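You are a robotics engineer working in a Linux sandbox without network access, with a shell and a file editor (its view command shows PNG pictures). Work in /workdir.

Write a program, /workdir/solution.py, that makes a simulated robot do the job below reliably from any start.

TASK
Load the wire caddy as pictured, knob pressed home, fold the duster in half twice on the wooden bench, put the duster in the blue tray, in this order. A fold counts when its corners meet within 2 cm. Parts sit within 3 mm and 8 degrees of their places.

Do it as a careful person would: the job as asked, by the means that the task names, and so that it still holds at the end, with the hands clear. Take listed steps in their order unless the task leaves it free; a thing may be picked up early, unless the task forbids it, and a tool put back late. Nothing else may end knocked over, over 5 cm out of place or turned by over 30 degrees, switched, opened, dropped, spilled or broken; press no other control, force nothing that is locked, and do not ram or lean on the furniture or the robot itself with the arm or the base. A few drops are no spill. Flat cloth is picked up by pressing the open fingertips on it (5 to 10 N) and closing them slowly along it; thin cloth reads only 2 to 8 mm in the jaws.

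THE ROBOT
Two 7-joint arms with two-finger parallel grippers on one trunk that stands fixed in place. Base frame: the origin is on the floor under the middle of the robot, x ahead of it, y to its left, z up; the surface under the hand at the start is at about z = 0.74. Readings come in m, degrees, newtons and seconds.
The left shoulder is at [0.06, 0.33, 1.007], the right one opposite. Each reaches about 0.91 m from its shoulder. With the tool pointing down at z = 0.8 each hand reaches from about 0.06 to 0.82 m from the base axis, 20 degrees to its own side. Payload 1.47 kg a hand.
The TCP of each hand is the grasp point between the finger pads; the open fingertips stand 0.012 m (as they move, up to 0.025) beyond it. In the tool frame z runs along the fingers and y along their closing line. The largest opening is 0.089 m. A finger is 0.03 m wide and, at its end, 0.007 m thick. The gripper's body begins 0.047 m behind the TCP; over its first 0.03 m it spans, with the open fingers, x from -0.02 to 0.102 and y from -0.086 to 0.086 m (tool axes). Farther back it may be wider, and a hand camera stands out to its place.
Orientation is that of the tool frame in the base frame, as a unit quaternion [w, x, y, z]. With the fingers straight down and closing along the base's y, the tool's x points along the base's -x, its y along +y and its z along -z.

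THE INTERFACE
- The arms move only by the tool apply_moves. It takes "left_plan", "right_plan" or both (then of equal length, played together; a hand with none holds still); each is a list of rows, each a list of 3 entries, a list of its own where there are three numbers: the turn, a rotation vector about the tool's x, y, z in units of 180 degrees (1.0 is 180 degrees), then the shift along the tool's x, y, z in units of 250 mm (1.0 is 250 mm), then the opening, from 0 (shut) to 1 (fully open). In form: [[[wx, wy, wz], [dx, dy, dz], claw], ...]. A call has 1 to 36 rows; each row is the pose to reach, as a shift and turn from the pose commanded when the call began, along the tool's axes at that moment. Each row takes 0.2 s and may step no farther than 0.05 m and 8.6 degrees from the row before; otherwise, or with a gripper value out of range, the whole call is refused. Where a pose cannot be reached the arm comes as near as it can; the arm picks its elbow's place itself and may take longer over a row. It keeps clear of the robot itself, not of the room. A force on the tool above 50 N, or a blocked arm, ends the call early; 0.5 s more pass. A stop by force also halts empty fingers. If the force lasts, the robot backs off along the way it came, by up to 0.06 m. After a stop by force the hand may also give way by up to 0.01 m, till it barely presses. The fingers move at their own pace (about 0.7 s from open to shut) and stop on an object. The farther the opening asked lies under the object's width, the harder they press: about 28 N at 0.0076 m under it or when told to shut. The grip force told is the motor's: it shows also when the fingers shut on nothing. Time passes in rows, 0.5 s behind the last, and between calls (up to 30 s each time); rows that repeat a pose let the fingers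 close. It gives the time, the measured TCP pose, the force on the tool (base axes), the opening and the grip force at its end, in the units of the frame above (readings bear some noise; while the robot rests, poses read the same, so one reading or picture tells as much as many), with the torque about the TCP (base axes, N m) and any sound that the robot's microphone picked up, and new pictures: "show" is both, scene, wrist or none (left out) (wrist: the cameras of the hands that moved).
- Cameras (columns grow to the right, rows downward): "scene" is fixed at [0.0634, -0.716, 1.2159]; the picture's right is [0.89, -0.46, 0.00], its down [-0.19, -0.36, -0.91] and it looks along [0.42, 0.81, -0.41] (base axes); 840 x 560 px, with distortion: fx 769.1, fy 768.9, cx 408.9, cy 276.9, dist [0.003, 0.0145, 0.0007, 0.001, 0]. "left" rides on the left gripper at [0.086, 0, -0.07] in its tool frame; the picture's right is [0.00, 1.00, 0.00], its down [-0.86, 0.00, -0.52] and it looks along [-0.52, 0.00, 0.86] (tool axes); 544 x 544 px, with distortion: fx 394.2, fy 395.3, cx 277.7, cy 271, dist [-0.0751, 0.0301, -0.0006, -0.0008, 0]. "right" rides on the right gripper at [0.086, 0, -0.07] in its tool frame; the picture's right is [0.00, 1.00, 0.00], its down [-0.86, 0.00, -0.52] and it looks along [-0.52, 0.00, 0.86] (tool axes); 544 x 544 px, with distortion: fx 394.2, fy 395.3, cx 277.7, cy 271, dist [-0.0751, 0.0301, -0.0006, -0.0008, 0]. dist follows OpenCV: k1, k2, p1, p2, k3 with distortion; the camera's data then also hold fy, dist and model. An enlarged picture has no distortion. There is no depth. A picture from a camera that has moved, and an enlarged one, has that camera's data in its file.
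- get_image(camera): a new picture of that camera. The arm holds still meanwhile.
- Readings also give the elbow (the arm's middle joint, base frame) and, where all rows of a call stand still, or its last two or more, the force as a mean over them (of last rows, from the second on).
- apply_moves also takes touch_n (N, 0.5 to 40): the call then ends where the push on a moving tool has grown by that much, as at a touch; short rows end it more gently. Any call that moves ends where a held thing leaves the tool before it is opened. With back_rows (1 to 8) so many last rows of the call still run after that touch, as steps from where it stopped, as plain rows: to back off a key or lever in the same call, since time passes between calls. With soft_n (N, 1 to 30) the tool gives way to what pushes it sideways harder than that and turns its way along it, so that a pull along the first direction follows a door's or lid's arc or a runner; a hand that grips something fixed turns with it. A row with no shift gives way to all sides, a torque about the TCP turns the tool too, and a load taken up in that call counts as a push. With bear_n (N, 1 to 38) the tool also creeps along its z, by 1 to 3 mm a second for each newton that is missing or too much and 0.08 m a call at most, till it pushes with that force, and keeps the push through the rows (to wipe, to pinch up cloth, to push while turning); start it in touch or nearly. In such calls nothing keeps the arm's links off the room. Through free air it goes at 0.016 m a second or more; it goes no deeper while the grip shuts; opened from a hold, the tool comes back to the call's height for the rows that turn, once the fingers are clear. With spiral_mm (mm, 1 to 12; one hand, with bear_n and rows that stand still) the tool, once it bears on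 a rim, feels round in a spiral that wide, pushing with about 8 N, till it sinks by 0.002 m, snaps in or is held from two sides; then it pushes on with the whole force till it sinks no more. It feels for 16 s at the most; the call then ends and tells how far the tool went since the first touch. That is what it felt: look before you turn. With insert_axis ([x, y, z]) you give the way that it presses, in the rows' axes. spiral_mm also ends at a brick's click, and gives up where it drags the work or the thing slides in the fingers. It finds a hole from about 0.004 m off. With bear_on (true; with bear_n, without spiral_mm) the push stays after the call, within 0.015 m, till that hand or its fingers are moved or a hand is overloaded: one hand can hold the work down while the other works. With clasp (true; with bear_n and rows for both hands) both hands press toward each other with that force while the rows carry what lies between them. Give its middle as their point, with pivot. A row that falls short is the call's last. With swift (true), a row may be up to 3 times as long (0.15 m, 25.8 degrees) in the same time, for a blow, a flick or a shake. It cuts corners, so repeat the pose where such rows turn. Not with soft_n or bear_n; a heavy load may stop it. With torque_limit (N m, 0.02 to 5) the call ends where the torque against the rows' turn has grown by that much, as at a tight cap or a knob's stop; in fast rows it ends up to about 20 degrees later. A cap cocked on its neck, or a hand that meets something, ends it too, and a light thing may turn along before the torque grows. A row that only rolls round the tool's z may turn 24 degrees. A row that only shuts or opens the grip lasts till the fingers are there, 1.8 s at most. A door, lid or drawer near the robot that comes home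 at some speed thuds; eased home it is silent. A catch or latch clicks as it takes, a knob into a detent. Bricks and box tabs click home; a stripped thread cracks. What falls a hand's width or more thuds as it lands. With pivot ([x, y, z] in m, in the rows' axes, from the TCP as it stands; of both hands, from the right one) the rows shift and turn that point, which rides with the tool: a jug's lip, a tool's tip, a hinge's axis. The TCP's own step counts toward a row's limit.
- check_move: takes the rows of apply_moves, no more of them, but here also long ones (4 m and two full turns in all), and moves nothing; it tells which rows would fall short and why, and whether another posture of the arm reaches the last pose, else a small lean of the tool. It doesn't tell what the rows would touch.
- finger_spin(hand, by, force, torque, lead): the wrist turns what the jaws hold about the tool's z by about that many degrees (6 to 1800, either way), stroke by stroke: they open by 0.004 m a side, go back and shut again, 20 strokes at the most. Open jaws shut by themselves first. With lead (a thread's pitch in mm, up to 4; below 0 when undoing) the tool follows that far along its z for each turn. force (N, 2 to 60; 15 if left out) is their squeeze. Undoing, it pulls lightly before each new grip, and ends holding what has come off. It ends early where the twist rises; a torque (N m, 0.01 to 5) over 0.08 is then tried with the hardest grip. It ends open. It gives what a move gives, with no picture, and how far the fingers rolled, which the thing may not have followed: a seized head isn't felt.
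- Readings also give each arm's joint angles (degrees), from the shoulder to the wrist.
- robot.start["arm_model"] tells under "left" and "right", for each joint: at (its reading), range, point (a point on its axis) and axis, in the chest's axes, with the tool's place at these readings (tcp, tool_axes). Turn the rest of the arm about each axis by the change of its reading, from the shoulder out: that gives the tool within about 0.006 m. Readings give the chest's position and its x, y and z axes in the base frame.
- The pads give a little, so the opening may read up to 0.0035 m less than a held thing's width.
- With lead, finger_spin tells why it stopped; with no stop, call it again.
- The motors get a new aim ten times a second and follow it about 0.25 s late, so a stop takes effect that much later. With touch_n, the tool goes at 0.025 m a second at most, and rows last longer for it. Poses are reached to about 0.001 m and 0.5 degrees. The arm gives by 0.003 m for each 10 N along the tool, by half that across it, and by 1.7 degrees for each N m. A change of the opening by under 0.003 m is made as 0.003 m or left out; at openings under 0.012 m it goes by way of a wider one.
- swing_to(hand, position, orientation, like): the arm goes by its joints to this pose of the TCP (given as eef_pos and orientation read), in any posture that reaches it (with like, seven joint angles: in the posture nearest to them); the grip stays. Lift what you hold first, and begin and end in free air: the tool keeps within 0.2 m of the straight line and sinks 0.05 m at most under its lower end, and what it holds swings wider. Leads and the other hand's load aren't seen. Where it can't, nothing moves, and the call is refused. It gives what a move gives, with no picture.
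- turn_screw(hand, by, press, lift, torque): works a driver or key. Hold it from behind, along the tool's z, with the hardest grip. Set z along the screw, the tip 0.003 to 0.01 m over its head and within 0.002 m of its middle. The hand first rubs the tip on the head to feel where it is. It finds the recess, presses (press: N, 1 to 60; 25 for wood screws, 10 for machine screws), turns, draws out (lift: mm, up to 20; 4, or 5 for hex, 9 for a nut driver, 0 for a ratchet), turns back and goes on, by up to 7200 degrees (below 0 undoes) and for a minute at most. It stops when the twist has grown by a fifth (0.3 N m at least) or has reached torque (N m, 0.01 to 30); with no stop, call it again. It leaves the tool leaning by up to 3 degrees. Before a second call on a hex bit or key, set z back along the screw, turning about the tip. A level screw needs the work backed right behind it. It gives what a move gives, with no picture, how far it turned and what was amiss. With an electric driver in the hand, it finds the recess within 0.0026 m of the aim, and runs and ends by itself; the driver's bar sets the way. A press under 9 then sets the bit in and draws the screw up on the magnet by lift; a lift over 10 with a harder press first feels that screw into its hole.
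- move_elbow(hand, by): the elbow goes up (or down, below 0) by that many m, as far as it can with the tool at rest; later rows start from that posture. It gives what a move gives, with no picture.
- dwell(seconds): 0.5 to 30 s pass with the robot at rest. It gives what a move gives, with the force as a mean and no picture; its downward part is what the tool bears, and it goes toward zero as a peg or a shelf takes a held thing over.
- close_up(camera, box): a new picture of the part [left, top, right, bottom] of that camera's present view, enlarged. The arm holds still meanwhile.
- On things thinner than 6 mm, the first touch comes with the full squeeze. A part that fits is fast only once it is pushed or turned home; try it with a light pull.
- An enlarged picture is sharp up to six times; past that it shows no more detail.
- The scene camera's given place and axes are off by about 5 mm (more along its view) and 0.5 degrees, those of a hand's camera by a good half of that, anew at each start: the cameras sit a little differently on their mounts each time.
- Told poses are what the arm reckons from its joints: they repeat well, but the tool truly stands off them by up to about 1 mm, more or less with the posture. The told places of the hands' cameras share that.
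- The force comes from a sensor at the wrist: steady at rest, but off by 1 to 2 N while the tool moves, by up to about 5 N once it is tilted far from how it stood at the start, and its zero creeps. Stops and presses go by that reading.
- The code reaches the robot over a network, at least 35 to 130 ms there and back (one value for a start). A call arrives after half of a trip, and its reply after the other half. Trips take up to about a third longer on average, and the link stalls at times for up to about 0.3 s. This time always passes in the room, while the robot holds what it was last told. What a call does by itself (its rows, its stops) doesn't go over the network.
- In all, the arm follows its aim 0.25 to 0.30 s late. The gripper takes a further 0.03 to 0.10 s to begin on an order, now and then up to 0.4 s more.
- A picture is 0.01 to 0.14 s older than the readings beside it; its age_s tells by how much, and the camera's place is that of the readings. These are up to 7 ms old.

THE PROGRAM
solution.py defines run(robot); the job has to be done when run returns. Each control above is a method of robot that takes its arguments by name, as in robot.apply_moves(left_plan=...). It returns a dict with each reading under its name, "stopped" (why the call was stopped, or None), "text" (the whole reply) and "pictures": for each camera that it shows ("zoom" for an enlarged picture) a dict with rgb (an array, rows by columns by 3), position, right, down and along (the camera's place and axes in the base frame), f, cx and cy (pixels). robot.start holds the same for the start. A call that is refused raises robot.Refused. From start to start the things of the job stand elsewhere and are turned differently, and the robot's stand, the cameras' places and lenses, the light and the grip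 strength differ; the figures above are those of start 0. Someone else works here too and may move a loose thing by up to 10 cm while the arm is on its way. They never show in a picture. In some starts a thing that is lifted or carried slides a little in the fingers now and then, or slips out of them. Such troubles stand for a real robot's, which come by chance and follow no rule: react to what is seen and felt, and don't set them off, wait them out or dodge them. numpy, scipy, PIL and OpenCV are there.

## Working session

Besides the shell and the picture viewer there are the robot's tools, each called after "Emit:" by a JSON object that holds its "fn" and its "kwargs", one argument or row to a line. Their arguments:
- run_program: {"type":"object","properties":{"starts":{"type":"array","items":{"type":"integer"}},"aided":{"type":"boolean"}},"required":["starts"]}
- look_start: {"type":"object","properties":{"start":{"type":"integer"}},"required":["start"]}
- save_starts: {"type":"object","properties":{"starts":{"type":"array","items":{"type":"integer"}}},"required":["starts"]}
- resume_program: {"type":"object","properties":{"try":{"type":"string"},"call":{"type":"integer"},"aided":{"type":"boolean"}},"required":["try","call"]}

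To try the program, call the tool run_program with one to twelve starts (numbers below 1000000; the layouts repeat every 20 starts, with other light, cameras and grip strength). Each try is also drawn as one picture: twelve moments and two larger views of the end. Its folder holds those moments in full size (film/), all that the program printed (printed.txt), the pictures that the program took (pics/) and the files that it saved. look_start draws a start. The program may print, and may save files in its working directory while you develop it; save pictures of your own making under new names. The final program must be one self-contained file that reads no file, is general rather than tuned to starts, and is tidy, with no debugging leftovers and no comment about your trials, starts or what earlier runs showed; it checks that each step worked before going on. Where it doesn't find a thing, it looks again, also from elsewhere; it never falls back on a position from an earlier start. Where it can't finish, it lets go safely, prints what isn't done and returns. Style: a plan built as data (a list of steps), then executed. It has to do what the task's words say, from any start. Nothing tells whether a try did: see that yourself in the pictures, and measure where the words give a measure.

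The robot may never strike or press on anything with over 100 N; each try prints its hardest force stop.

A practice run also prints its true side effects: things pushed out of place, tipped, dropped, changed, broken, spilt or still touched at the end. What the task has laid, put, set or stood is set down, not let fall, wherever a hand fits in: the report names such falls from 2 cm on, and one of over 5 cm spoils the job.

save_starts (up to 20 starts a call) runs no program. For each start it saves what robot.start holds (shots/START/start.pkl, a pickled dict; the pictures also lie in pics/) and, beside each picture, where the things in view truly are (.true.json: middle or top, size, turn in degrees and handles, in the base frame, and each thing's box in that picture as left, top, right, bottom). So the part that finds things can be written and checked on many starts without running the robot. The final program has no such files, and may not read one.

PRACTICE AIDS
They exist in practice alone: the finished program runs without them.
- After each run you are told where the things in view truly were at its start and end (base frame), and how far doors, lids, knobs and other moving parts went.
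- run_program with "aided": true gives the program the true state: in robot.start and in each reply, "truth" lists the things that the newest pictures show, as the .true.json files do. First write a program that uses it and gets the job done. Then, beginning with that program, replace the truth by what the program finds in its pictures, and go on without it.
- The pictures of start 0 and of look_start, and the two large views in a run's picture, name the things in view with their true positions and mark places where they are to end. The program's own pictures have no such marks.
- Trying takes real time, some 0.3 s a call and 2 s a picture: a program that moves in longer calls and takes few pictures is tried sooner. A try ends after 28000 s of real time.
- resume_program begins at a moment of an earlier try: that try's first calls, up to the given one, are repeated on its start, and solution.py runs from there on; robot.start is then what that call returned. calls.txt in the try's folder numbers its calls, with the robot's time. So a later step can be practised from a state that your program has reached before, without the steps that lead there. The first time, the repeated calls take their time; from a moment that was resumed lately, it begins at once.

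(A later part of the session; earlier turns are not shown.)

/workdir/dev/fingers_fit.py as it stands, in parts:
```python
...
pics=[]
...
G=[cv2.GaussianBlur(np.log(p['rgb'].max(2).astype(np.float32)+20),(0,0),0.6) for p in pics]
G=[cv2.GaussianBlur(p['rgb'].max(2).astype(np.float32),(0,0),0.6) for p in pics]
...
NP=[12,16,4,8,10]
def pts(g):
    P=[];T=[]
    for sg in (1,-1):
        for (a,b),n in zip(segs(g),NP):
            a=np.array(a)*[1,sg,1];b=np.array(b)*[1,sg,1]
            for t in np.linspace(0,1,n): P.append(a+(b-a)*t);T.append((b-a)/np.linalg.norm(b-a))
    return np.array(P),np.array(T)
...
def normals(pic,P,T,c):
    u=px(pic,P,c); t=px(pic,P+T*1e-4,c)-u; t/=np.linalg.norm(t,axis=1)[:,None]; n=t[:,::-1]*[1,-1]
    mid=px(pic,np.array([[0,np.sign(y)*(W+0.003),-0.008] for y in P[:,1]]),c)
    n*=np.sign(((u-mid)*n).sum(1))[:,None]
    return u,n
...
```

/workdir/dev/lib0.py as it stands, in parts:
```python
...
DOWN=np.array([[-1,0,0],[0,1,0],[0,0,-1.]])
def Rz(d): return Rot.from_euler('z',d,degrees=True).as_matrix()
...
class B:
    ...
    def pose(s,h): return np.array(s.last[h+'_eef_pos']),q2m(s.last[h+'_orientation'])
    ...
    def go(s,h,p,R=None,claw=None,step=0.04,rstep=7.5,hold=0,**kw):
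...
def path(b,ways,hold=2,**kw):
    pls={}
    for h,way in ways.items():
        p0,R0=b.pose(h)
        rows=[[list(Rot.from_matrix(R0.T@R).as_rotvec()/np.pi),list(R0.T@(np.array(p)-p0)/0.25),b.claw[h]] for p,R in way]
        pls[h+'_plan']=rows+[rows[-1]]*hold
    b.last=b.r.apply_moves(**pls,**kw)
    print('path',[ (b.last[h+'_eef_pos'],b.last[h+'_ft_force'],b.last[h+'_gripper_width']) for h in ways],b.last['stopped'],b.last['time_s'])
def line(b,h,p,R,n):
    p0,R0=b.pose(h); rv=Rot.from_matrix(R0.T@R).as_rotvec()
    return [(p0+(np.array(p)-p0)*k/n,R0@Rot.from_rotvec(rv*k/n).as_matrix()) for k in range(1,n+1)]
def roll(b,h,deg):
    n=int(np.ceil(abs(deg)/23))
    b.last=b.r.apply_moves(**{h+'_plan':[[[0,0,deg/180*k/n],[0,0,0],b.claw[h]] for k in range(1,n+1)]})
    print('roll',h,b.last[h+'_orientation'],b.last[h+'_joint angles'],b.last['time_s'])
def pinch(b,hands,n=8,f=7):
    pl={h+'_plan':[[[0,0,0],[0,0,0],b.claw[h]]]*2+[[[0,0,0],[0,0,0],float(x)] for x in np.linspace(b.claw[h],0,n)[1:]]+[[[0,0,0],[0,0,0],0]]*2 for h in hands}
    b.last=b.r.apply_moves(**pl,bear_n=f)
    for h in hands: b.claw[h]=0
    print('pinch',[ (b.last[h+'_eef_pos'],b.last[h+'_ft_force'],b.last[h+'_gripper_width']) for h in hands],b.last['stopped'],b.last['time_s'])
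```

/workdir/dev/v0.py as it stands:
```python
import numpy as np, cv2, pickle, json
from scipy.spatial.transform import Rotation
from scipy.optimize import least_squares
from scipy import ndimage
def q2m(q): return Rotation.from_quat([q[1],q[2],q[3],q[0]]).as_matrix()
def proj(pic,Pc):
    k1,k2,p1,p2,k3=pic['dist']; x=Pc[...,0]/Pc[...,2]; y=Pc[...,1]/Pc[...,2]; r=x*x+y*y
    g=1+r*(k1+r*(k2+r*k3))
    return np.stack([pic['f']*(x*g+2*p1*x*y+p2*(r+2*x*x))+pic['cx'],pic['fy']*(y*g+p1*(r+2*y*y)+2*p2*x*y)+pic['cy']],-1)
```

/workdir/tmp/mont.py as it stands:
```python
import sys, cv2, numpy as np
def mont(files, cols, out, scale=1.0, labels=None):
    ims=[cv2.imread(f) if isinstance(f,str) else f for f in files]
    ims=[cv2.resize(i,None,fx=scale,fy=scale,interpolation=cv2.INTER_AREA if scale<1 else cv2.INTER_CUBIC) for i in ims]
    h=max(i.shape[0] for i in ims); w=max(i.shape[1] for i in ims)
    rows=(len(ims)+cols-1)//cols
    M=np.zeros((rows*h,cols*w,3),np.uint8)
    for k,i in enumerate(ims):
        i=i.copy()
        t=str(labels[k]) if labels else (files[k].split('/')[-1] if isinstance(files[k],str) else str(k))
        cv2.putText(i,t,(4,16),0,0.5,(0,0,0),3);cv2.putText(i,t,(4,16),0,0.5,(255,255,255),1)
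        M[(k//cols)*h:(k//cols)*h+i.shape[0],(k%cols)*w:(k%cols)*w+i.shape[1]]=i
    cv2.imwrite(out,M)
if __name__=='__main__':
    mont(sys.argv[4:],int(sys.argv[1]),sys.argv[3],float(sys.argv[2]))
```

```bash
cd /workdir/dev; cat > ba.py <<'E'
from v0 import *
import sys
np.set_printoptions(suppress=True,precision=2,linewidth=170)
M=np.array([[0,1,0],[-0.85594,0,-0.51707],[-0.51707,0,0.85594]]); EYE=np.array([0.0864,0,-0.0704])
g,C=pickle.load(open('fing.pkl','rb'))
def samp(im,q): return np.stack([ndimage.map_coordinates(im[...,c],[q[...,1],q[...,0]],order=1,mode='nearest') for c in range(3)],-1)
out={}
for s in (4,5,9,12):
  V=[pickle.load(open(f'../runs/006_start{s}/v{k}.pkl','rb')) for k in range(11)]
  IM=[cv2.GaussianBlur(v['rgb'].astype(np.float32),(0,0),0.7) for v in V]
  T=[t for v in V for t in v['truth']]
  reels=np.array(list({tuple(t['centre']) for t in T if t['name']=='wire reel' and t['tilt']==0}))+[0,0,.012]
  bar=[t for t in T if t['name']=='top bar'][0]
  a=np.radians(bar['yaw']); holes=np.array(bar['centre'])+[0,0,.007]+np.outer([-.066,0,.066],[np.cos(a),np.sin(a),0])
  F0=np.r_[reels,holes]; nr=len(reels)
  poses={}
  poses['cam']=[]
  for v in V:
    R=np.array([v['right'],v['down'],v['along']]).T@M; R=Rotation.from_matrix(R).as_matrix(); poses['cam'].append((v['position']-R@EYE,R))
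  poses['eef']=[(np.array(v['last']['left_eef_pos']),q2m(v['last']['left_orientation'])) for v in V]
  poses['aim']=[v['aim'] for v in V]
  for k in ('cam','eef'): print(s,k,'-aim',np.mean([1000*(p[0]-q[0]) for p,q in zip(poses[k],poses['aim'])],0),np.std([1000*(p[0]-q[0]) for p,q in zip(poses[k],poses['aim'])],0), np.std([np.degrees(Rotation.from_matrix(p[1]@q[1].T).as_rotvec()) for p,q in zip(poses[k],poses['aim'])],0))
  th=np.linspace(0,2*np.pi,24,endpoint=False); ring=np.c_[np.cos(th),np.sin(th),0*th]
  def model(x):
    F=F0+x[9:].reshape(-1,3)/1000
    return np.concatenate([F[:nr,None]+ring*x[6]/1000,F[:nr,None]+ring*x[7]/1000,F[nr:,None]+ring*x[8]/1000])
  def px(k,P,c,src):
    p,R=poses[src][k]
    return proj(V[k],(((P-p)@R-EYE-c[:3]/1000)@M.T)@Rotation.from_rotvec(np.radians(c[3:6])).as_matrix().T)
  x=np.r_[C[2*s],22,4.7,4.7,np.zeros(F0.size)]
  for reach in (6,4,3,2,2):
    obs=[]
    for k in range(11):
      u=px(k,model(x),x,'cam'); t=np.roll(u,-1,1)-np.roll(u,1,1); n=t[...,::-1]*[1,-1]/np.linalg.norm(t,axis=-1)[...,None]
      ok=((u>8)&(u<536)).all(-1)&~((u[...,1]>320)&(np.abs(u[...,0]-280)>105)); ok&=ok.all(1)[:,None]
      st=np.arange(-reach,reach+.01,.25); q=u[...,None,:]+n[...,None,:]*st[:,None]
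      d=np.linalg.norm(samp(IM[k],q+n[...,None,:]*.75)-samp(IM[k],q-n[...,None,:]*.75),axis=-1); kk=d.argmax(-1)
      w=np.maximum(d-0.6*d.max(-1)[...,None],0)*(np.abs(st-st[kk][...,None])<1.6); e=(w*st).sum(-1)/(w.sum(-1)+1e-9)
      ok&=(d.max(-1)>12)
      obs.append((u+n*e[...,None],n,ok))
    def res(x,src):
      P=model(x)
      return np.r_[np.concatenate([((px(k,P,x,src)-o[0])*o[1]).sum(-1)[o[2]] for k,o in enumerate(obs)]),x[:3]/10,x[3:6],x[9:]/30]
    r=least_squares(res,x,args=('cam',),loss='soft_l1',f_scale=.5,max_nfev=15); x=r.x
  for src in('cam','eef','aim'):
    r=least_squares(res,x,args=(src,),loss='soft_l1',f_scale=.5,max_nfev=15)
    print(src,'med',np.median(np.abs(r.fun)).round(3),r.x[:9],'off',r.x[9:].reshape(-1,3)[:nr].mean(0),r.x[9:].reshape(-1,3)[nr:].mean(0))
    out[s,src]=r.x[:6]
  print('finger',C[2*s]); F=F0+x[9:].reshape(-1,3)/1000; print('holes',1000*np.linalg.norm(np.diff(F[nr:],axis=0),axis=1))
pickle.dump(out,open('ba.pkl','wb'))
E
time python3 ba.py
```

```text
4 cam -aim [-0.21  0.46  0.32] [0.33 0.31 0.25] [0.07 0.13 0.09]
4 eef -aim [-0.01  0.09  0.23] [0.27 0.21 0.21] [0.09 0.13 0.11]
cam med 0.204 [-2.09 -2.18  1.77 -0.07  0.03  0.01 22.05  4.3   4.04] off [ 1.37 -0.43  0.26] [ 0.31 -0.81  0.22]
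eef med 0.227 [-1.51 -2.27  1.53  0.01  0.01  0.07 22.13  4.32  4.05] off [ 1.03 -0.6  -0.06] [ 0.25 -0.61 -0.01]
aim med 0.321 [-2.39 -1.03  0.7  -0.22  0.3  -0.13 22.12  4.29  4.04] off [ 1.21 -0.01  0.08] [ 0.76 -0.6  -0.02]
finger [-0.99 -1.61  0.15 -0.05  0.21 -0.07]
holes [65.54 65.6 ]
5 cam -aim [-0.33 -0.78  0.42] [0.25 0.32 0.3 ] [0.16 0.12 0.11]
5 eef -aim [0.01 0.1  0.12] [0.33 0.26 0.26] [0.18 0.13 0.12]
cam med 0.165 [ 1.37  0.17  1.69  0.19 -0.05  0.09 22.18  4.5   4.19] off [-0.4  -0.81  0.79] [-0.28 -0.7   0.51]
eef med 0.22 [ 1.27  0.33  1.65  0.18 -0.04  0.19 22.19  4.49  4.18] off [0.16 0.04 0.29] [0.28 0.3  0.13]
aim med 0.484 [ 1.01 -0.32  2.92  0.25 -0.23  0.54 22.09  4.44  4.16] off [ 1.27 -0.65  0.69] [ 0.26  0.04 -0.08]
finger [ 0.91 -0.03  1.81 -0.05 -0.21  0.15]
holes [66.14 66.1 ]
9 cam -aim [-0.36  0.83  0.45] [0.32 0.36 0.36] [0.11 0.13 0.13]
9 eef -aim [0.11 0.15 0.21] [0.33 0.36 0.27] [0.12 0.16 0.14]
cam med 0.186 [ 2.25 -0.27 -7.32 -0.25 -0.11 -0.2  22.16  4.64  4.35] off [-1.    1.    1.05] [-0.47  0.82  0.77]
eef med 0.173 [ 2.07 -0.05 -6.95 -0.24 -0.06 -0.12 22.17  4.64  4.35] off [-0.53 -0.03  0.31] [-0.01 -0.1   0.03]
aim med 0.372 [ 0.22 -0.55 -3.74 -0.14 -0.23 -0.23 21.82  4.56  4.27] off [0.94 0.37 1.14] [ 0.2  -0.64  0.83]
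finger [ 1.23 -0.65 -6.3  -0.63 -0.18 -0.  ]
holes [66.27 66.3 ]
12 cam -aim [0.56 0.42 0.26] [0.3  0.33 0.36] [0.15 0.15 0.18]
12 eef -aim [-0.   -0.11 -0.03] [0.35 0.3  0.33] [0.18 0.14 0.19]
cam med 0.136 [ 0.76  0.65 -5.32  0.1  -0.07 -0.01 22.22  4.54  4.25] off [-0.15  0.84  0.56] [0.17 0.68 0.4 ]
eef med 0.168 [ 0.45  0.21 -3.95  0.13 -0.18 -0.1  22.18  4.53  4.24] off [-0.42  0.38 -0.53] [-0.33  0.12 -0.76]
aim med 0.44 [-3.05 -0.43 -2.95 -0.22 -0.37  0.37 21.8   4.46  4.17] off [ 1.22 -0.44  1.15] [-0.44 -0.02  1.36]
finger [ 0.39 -0.02 -4.38 -0.06 -0.29  0.05]
holes [66.22 66.2 ]
real	0m20.812s
user	0m33.803s
sys	0m0.299s
```

```bash
cd /workdir/dev; cat > fingers_fit2.py <<'E'
exec(open('fingers_fit.py').read().split("P,T=pts(g)\nfor i")[0])
g,C=pickle.load(open('fing.pkl','rb')); BA=pickle.load(open('ba.pkl','rb'))
known={}
for s in (4,5,9,12):
    V=[pickle.load(open(f'../runs/006_start{s}/v{k}.pkl','rb'))['rgb'] for k in range(3)]
    known[2*s]=(BA[s,'eef']+BA[s,'cam'])/2
NP[2]=3
def segs(g):
    zp,xf,zb,xn,y1,y2,_=g/1000
    return [((0.011,W,zp),(-0.010,W,zp)),((xf,W,0.007),(xf,W,-0.028)),((xn,W+0.0035,zb),(xn,W+0.0065,zb)),((xn,W+y1,0.0105),(xn,W+y1,0.0005)),((xn,W+y2,-0.006),(xn,W+y2,-0.019))]
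C=np.c_[C,np.zeros(40)]
px0=px
def px(pic,P,c): return px0(pic,P,c[:6])
from scipy.sparse import lil_matrix
for use in (0,1):
 for reach in (3,2):
    P,T=pts(g); obs=[]
    for i,pic in enumerate(pics):
        u,n=normals(pic,P,T,C[i]); st=np.arange(-reach,reach+.01,.25)
        q=u[:,None]+n[:,None]*st[None,:,None]
        d=samp(G[i],q+n[:,None]*0.75)-samp(G[i],q-n[:,None]*0.75); k=d.argmax(1)
        w=np.maximum(d-0.6*d.max(1)[:,None],0)*(np.abs(st[None]-st[k][:,None])<1.6); e=(w*st).sum(1)/(w.sum(1)+1e-9)
        obs.append((u+n*e[:,None],n,(d.max(1)>6)*1.0))
    def res(x):
        g=x[:7];c=x[7:].reshape(40,7);P,_=pts(g)
        r=[(((px(pics[i],P,c[i])-obs[i][0])*obs[i][1]).sum(1)+c[i,6])*obs[i][2]/0.6 for i in range(40)]
        pr=c/[1.5,1.5,3,.15,.15,.15,.4]
        if use:
            for i,k in known.items(): pr[i,:6]=(c[i,:6]-k)/[.4,.4,.5,.1,.1,.1]
        return np.r_[np.concatenate(r),pr.ravel(),(g-[11.,-14,12.2,14.5,9,10,0])/2]
    n=len(P);J=lil_matrix((40*n+287,287));J[:,:7]=1
    for i in range(40): J[i*n:(i+1)*n,7+7*i:14+7*i]=1;J[40*n+7*i:40*n+7*i+7,7+7*i:14+7*i]=1
    r=least_squares(res,np.r_[g,C.ravel()],jac_sparsity=J,loss='soft_l1',max_nfev=30,x_scale='jac')
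    g=r.x[:7];C=r.x[7:].reshape(40,7)
 print(g,np.median(np.abs(r.fun[:40*n]))*0.6,C.mean(0),C.std(0))
 for i,k in known.items(): print(C[i],C[i,:6]-k)
E
python3 fingers_fit2.py; cd ..; python3 - <<'E'
import sys,pickle; sys.path.insert(0,'/workdir/tmp')
from mont import *
a=pickle.load(open('runs/005_start7/part0.pkl','rb'))['rgb'][...,::-1][:160,280:520]
b=pickle.load(open('runs/006_start12/v4.pkl','rb'))['rgb'][...,::-1]
c=pickle.load(open('runs/006_start12/v1.pkl','rb'))['rgb'][...,::-1]
mont([cv2.resize(a,None,fx=4,fy=4,interpolation=cv2.INTER_CUBIC),cv2.resize(c[220:440,80:480],None,fx=2.5,fy=2.5,interpolation=cv2.INTER_CUBIC)],2,'tmp/a.png')
E
```

```text
[  9.99 -14.09  12.2   13.39   9.12  10.11   0.  ] 0.13855285368695366 [ 0.02 -0.29 -0.03 -0.02 -0.03 -0.02 -0.04] [1.53 1.38 2.66 0.22 0.19 0.16 0.13]
[-0.97 -1.85 -0.56  0.02  0.12 -0.03 -0.27] [ 0.83  0.38 -2.21  0.05  0.1  -0.07]
[ 0.91  0.27  1.19  0.   -0.09  0.09 -0.05] [-0.41  0.02 -0.48 -0.18 -0.05 -0.05]
[ 1.61 -0.42 -6.44 -0.31 -0.09 -0.03  0.1 ] [-0.55 -0.26  0.7  -0.07 -0.01  0.13]
[ 0.34  0.35 -5.06 -0.05 -0.14  0.01 -0.02] [-0.27 -0.08 -0.42 -0.17 -0.01  0.07]
[ 10.12 -13.96  12.45  13.39   9.2   10.19   0.  ] 0.1415063797461148 [ 0.13 -0.3   0.11 -0.02 -0.03 -0.02 -0.02] [1.52 1.38 2.66 0.24 0.18 0.16 0.13]
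[-0.91 -2.05 -0.46 -0.02  0.04  0.01 -0.25] [ 0.9   0.18 -2.11  0.01  0.02 -0.03]
[ 1.22  0.23  1.6   0.17 -0.1   0.11 -0.03] [-0.1  -0.01 -0.07 -0.01 -0.06 -0.03]
[ 1.71 -0.36 -6.32 -0.32 -0.08 -0.07  0.11] [-0.45 -0.2   0.81 -0.07  0.01  0.1 ]
[ 0.59  0.35 -4.73  0.07 -0.14 -0.   -0.01] [-0.01 -0.08 -0.1  -0.04 -0.01  0.06]
```

View /workdir/tmp/a.png

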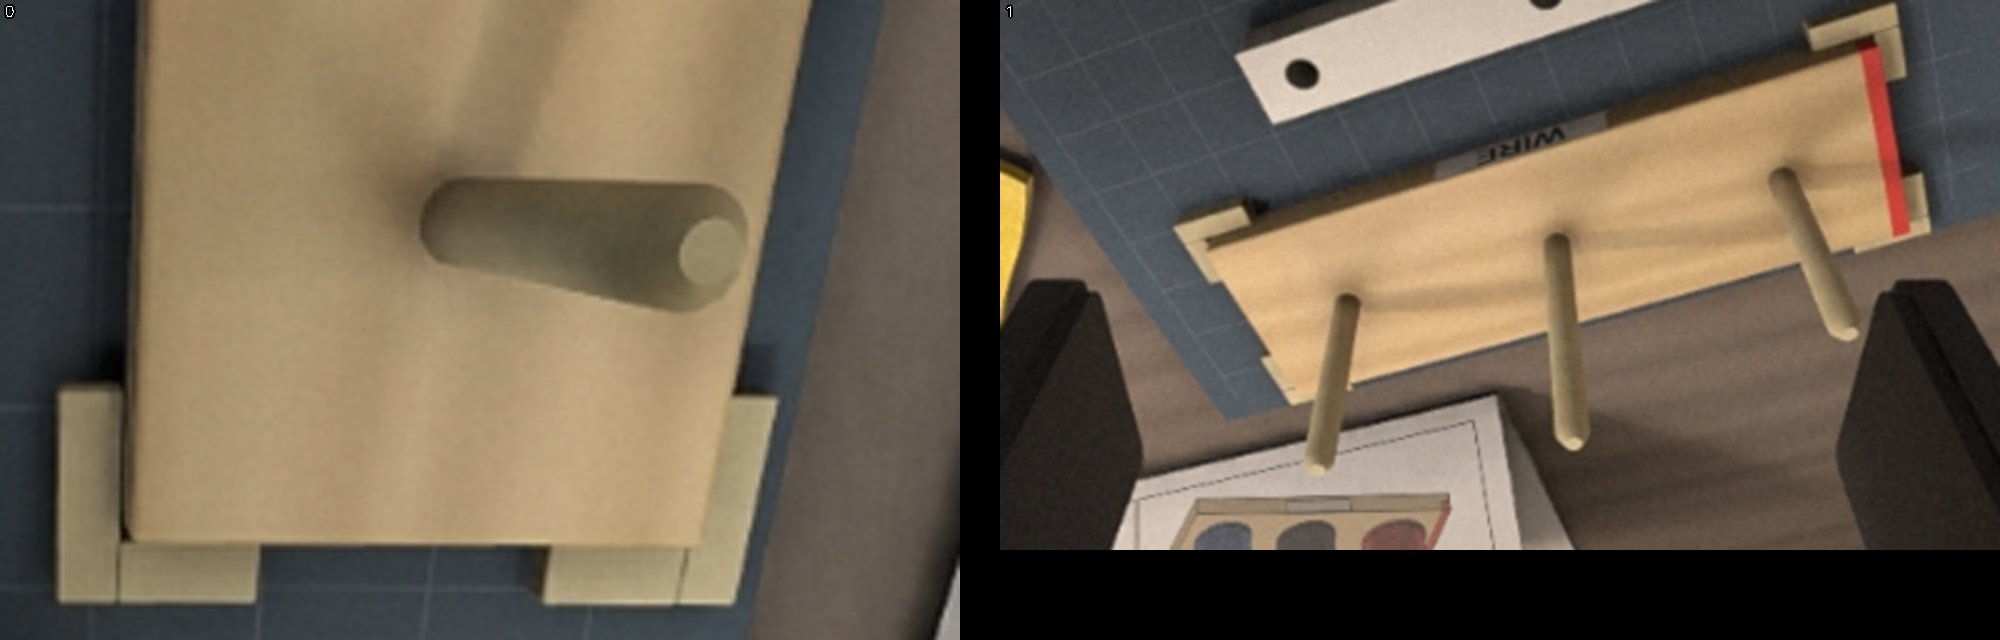

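```bash
cd /workdir; cat >> dev/lib0.py <<'E'
LOG=[]
def print(*a):
    open('log.txt','a').write(' '.join(str(x) for x in a)+'\n')
def arc(p,e,R,n=20,h=0.085,R1=None):
    out=[]
    for k in range(1,n+1):
        s=k/n; q=p+(e-p)*(1-np.cos(np.pi*s))/2; q[2]=p[2]+(e[2]-p[2])*s+h*np.sin(np.pi*s)
        out.append((q,R))
    return out
def duster(b,cam='right',tag=''):
    for c in (cam,'scene','left'):
        r=b.r.get_image(camera=c)
        for t in r['truth']:
            if t['name']=='duster':
                print('DUSTER',tag,t['own_corners'],t['lies_open'],t['top_z'],'outline',t['corners']); return np.array(t['own_corners'])
E
cat dev/lib0.py > solution.py; cat >> solution.py <<'E'
def run(robot):
    b=B(robot); t0=time.time()
    C=duster(b)
    roll(b,'left',90); roll(b,'right',270)
    RL=Rz(-90)@DOWN; RR=Rz(90)@DOWN
    b.claw={'left':0.45,'right':0.45}
    gl=C[3]+[-0.008,-0.03,0]; gr=C[2]+[-0.008,0.03,0]
    path(b,{'left':line(b,'left',[gl[0],gl[1],0.771],RL,10),'right':line(b,'right',[gr[0],gr[1],0.771],RR,10)})
    pinch(b,['left','right'])
    C=duster(b,'scene','pinched')
    pl,pr=b.pose('left')[0],b.pose('right')[0]
    el=np.array([C[0,0]+0.037,pl[1],0.78]); er=np.array([C[1,0]+0.037,pr[1],0.78])
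    path(b,{'left':arc(pl,el,RL,16),'right':arc(pr,er,RR,16)}); duster(b,'scene','end');b.pic('left');b.pic('right')
    b.claw={'left':0.5,'right':0.5}
    path(b,{h:[b.pose(h)]*3+line(b,h,b.pose(h)[0]+[0,0,0.15],b.pose(h)[1],6) for h in b.claw},hold=0); C=duster(b,'scene','up');b.pic('left');b.pic('right')
    print('real',time.time()-t0)
    R=DOWN@Rz(180)
    path(b,{'right':line(b,'right',[0.40,-0.2,0.95],Rz(-180)@DOWN,12),'left':line(b,'left',[0.41,0.232,0.86],Rz(-180)@DOWN,12)})
    C=duster(b,'left','pre2')
    g=np.array([(C[0,0]+C[3,0])/2+0.058,(C[0,1]+C[3,1])/2-0.008,0.779])
    b.go('left',g,None,claw=0.5,hold=1); b.pic('left')
    pinch(b,['left']); C=duster(b,'scene','pinched2'); b.pic('left')
    p,R=b.pose('left'); e=np.array([p[0],(C[1,1]+C[2,1])/2+0.037,0.79])
    a=arc(p,e,R,16)
    path(b,{'left':a[:8]},hold=0); duster(b,'scene','mid2');b.pic('left')
    path(b,{'left':a[8:]}); duster(b,'scene','end2');b.pic('left')
    b.claw['left']=0.6;h='left'
    path(b,{h:[b.pose(h)]*3+line(b,h,b.pose(h)[0]+[0,0,0.15],b.pose(h)[1],6)},hold=0); C=duster(b,'scene','up2');b.pic('left')
    print('real',time.time()-t0)
E
```

```text
(no output)
```

Emit:
{"fn": "resume_program", "kwargs": {
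  "try": "003_start0",
  "call": 62,
  "aided": true
}}

```text
start 0: the program ran to its end; ended at 140 s after 30 calls; force stops 0; side effects: none; picture: runs/007_start0/film.png
truly, at the start (base frame, m): wire reel middle [0.408, 0.529, 0.763], turned -90.0 degrees; wire reel middle [0.424, 0.344, 0.763], turned -171.0 degrees; wire reel middle [0.281, 0.517, 0.76], turned -162.0 degrees; wire reel middle [0.398, 0.469, 0.763], turned -6.0 degrees; wire reel middle [0.321, 0.338, 0.763], turned 103.0 degrees; wire reel middle [0.328, 0.445, 0.763], turned -90.0 degrees; top bar middle [0.469, 0.467, 0.758], turned -90.0 degrees; knob middle [0.355, 0.397, 0.759], turned -98.0 degrees; duster middle [0.46, 0.151, 0.758], its own corners [[0.4, 0.165, 0.743], [0.442, 0.083, 0.743], [0.553, 0.069, 0.743], [0.481, 0.3, 0.746]], 44% lying open; wooden bench top [0.645, 0.165, 0.74], turned -90.0 degrees; blue tray top [0.39, -0.197, 0.744], turned -88.0 degrees; wire caddy leaflet middle [0.725, 0.152, 0.873], turned -89.0 degrees; wire caddy board middle [0.44, 0.445, 0.748], turned -90.0 degrees; wire caddy middle [0.545, 0.445, 0.793], turned -90.0 degrees; blue tray middle [0.39, -0.197, 0.752], turned -88.0 degrees; red plug middle [0.519, 0.626, 0.746], turned -1.0 degrees
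truly, at the end (base frame, m): wire reel middle [0.408, 0.529, 0.763], turned -90.0 degrees; wire reel middle [0.424, 0.344, 0.763], turned -171.0 degrees; wire reel middle [0.281, 0.517, 0.76], turned -162.0 degrees; wire reel middle [0.398, 0.469, 0.763], turned -6.0 degrees; wire reel middle [0.321, 0.338, 0.763], turned 103.0 degrees; wire reel middle [0.328, 0.445, 0.763], turned -90.0 degrees; top bar middle [0.469, 0.467, 0.758], turned -90.0 degrees; knob middle [0.355, 0.397, 0.759], turned -98.0 degrees; duster middle [0.409, 0.082, 0.751], its own corners [[0.314, 0.151, 0.743], [0.35, -0.004, 0.744], [0.348, -0.001, 0.75], [0.375, -0.004, 0.756]], 35% lying open; blue tray top [0.39, -0.197, 0.744], turned -88.0 degrees; blue tray middle [0.39, -0.197, 0.752], turned -88.0 degrees; wire caddy leaflet middle [0.725, 0.152, 0.873], turned -89.0 degrees; green plug middle [0.749, -0.295, 0.746], turned -180.0 degrees; green plug middle [0.791, -0.295, 0.746], turned 0.0 degrees
```

```bash
cd /workdir; cat > tmp/last.py <<'E'
import sys,glob,os; sys.path.insert(0,'/workdir/tmp')
from mont import *
d=sorted(glob.glob('/workdir/runs/*'))[-1] if len(sys.argv)<2 else glob.glob('/workdir/runs/'+sys.argv[1]+'*')[0]
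print(d); print(open(d+'/log.txt').read())
fs=sorted(f for f in glob.glob(d+'/pics/*.png') if not os.path.basename(f).startswith('000'))
ims=[cv2.resize(cv2.imread(f)[100:500,130:730],(480,320)) if 'scene' in f else cv2.resize(cv2.imread(f),(320,320),interpolation=cv2.INTER_AREA) for f in fs]
rows=[];cur=[]
for f,i in zip(fs,ims):
    i=i.copy(); cv2.putText(i,os.path.basename(f)[:-4],(3,14),0,.5,(255,255,255),1)
    if sum(c.shape[1] for c in cur)+i.shape[1]>1760: rows.append(cur);cur=[]
    cur.append(i)
rows.append(cur)
cv2.imwrite('/workdir/tmp/a.png',np.vstack([np.pad(np.hstack(r),((0,0),(0,1760-sum(c.shape[1] for c in r)),(0,0))) for r in rows]))
E
python3 tmp/last.py
```

```text
/workdir/runs/007_start0
DUSTER  [[0.335, 0.243, 0.748], [0.34, -0.025, 0.747], [0.596, -0.02, 0.746], [0.596, 0.24, 0.744]] 1.0 0.752 outline [[0.335, 0.243, 0.748], [0.34, -0.025, 0.747], [0.596, -0.02, 0.746], [0.596, 0.24, 0.744]]
roll left [0.001, 0.71, 0.704, 0.0] [-53.0, -25.7, 59.0, 123.2, 23.0, 72.1, 85.4] 92.4
roll right [-0.003, -0.706, 0.708, -0.001] [35.9, 6.2, 2.2, 103.9, -0.4, 70.1, 128.4] 95.6
path [([0.5872, 0.209, 0.7707], [0.1, 0.0, -0.1], 0.0404), ([0.5886, 0.0104, 0.7717], [-0.5, -0.1, 0.0], 0.0396)] None 98.7
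pinch [([0.5883, 0.2089, 0.7679], [-1.8, -0.3, 7.1], 0.0072), ([0.5888, 0.0121, 0.7678], [-2.2, 0.5, 6.9], 0.0064)] None 107.5
DUSTER pinched [[0.351, 0.245, 0.748], [0.352, -0.022, 0.747], [0.592, -0.013, 0.757], [0.597, 0.236, 0.745]] 0.93 0.757 outline [[0.351, 0.245, 0.748], [0.352, -0.022, 0.747], [0.588, -0.021, 0.748], [0.597, 0.236, 0.745]]
path [([0.3872, 0.2095, 0.7767], [-0.5, -0.4, 0.9], 0.0064), ([0.3893, 0.0119, 0.7773], [-0.5, 0.7, 5.0], 0.0056)] None 111.8
DUSTER end [[0.358, 0.244, 0.749], [0.353, -0.021, 0.747], [0.39, -0.014, 0.766], [0.396, 0.237, 0.753]] 0.49 0.766 outline [[0.358, 0.244, 0.749], [0.353, -0.021, 0.747], [0.48, -0.022, 0.753], [0.484, 0.243, 0.75]]
path [([0.387, 0.2093, 0.9271], [0.2, 0.0, 0.1], 0.0444), ([0.3887, 0.0118, 0.9239], [-0.4, -0.1, -0.4], 0.0448)] None 116.3
DUSTER up [[0.356, 0.245, 0.748], [0.352, -0.021, 0.744], [0.35, -0.019, 0.75], [0.352, 0.241, 0.755]] 0.5 0.758 outline [[0.356, 0.245, 0.748], [0.352, -0.021, 0.744], [0.481, -0.023, 0.752], [0.485, 0.242, 0.75]]
real 90.47371745109558
path [([0.4007, -0.2004, 0.9503], [-0.3, 0.0, -0.1], 0.0448), ([0.4099, 0.2317, 0.8594], [0.1, -0.2, 0.4], 0.0444)] None 120.1
DUSTER pre2 [[0.356, 0.245, 0.748], [0.352, -0.021, 0.744], [0.35, -0.019, 0.75], [0.352, 0.241, 0.755]] 0.5 0.758 outline [[0.356, 0.245, 0.748], [0.352, -0.021, 0.744], [0.481, -0.023, 0.752], [0.485, 0.242, 0.75]]
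go left [0.412 0.235 0.779] -> [0.4121 0.2348 0.7791] F [0.2, 0.1, 0.2] w 0.0444 None t 121.8
pinch [([0.4136, 0.2337, 0.7706], [-0.5, -1.4, 7.0], 0.0068)] None 131.1
DUSTER pinched2 [[0.358, 0.262, 0.746], [0.35, -0.004, 0.744], [0.348, -0.001, 0.75], [0.363, 0.259, 0.751]] 0.49 0.758 outline [[0.35, -0.004, 0.744], [0.479, -0.009, 0.752], [0.48, 0.259, 0.753], [0.358, 0.262, 0.746]]
path [([0.4124, 0.1354, 0.8632], [0.1, -0.3, -0.1], 0.0044)] None 133.5
DUSTER mid2 [[0.353, 0.257, 0.761], [0.35, -0.004, 0.744], [0.348, -0.001, 0.75], [0.361, 0.156, 0.844]] 0.4 0.851 outline [[0.353, 0.257, 0.761], [0.35, -0.004, 0.744], [0.479, -0.009, 0.752], [0.475, 0.152, 0.766]]
path [([0.4134, 0.0348, 0.7895], [0.1, -0.1, 0.1], 0.0044)] None 136.4
DUSTER end2 [[0.32, 0.138, 0.743], [0.35, -0.004, 0.745], [0.349, -0.001, 0.75], [0.359, 0.047, 0.778]] 0.33 0.782 outline [[0.352, 0.185, 0.764], [0.35, -0.004, 0.745], [0.479, -0.009, 0.752], [0.482, 0.125, 0.746]]
path [([0.4132, 0.0342, 0.9386], [0.0, 0.0, -0.3], 0.0528)] None 139.5
DUSTER up2 [[0.314, 0.151, 0.743], [0.35, -0.004, 0.744], [0.348, -0.001, 0.75], [0.375, -0.004, 0.756]] 0.35 0.778 outline [[0.347, 0.189, 0.758], [0.35, -0.004, 0.744], [0.479, -0.009, 0.752], [0.48, 0.135, 0.752]]
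real 177.82908940315247
```

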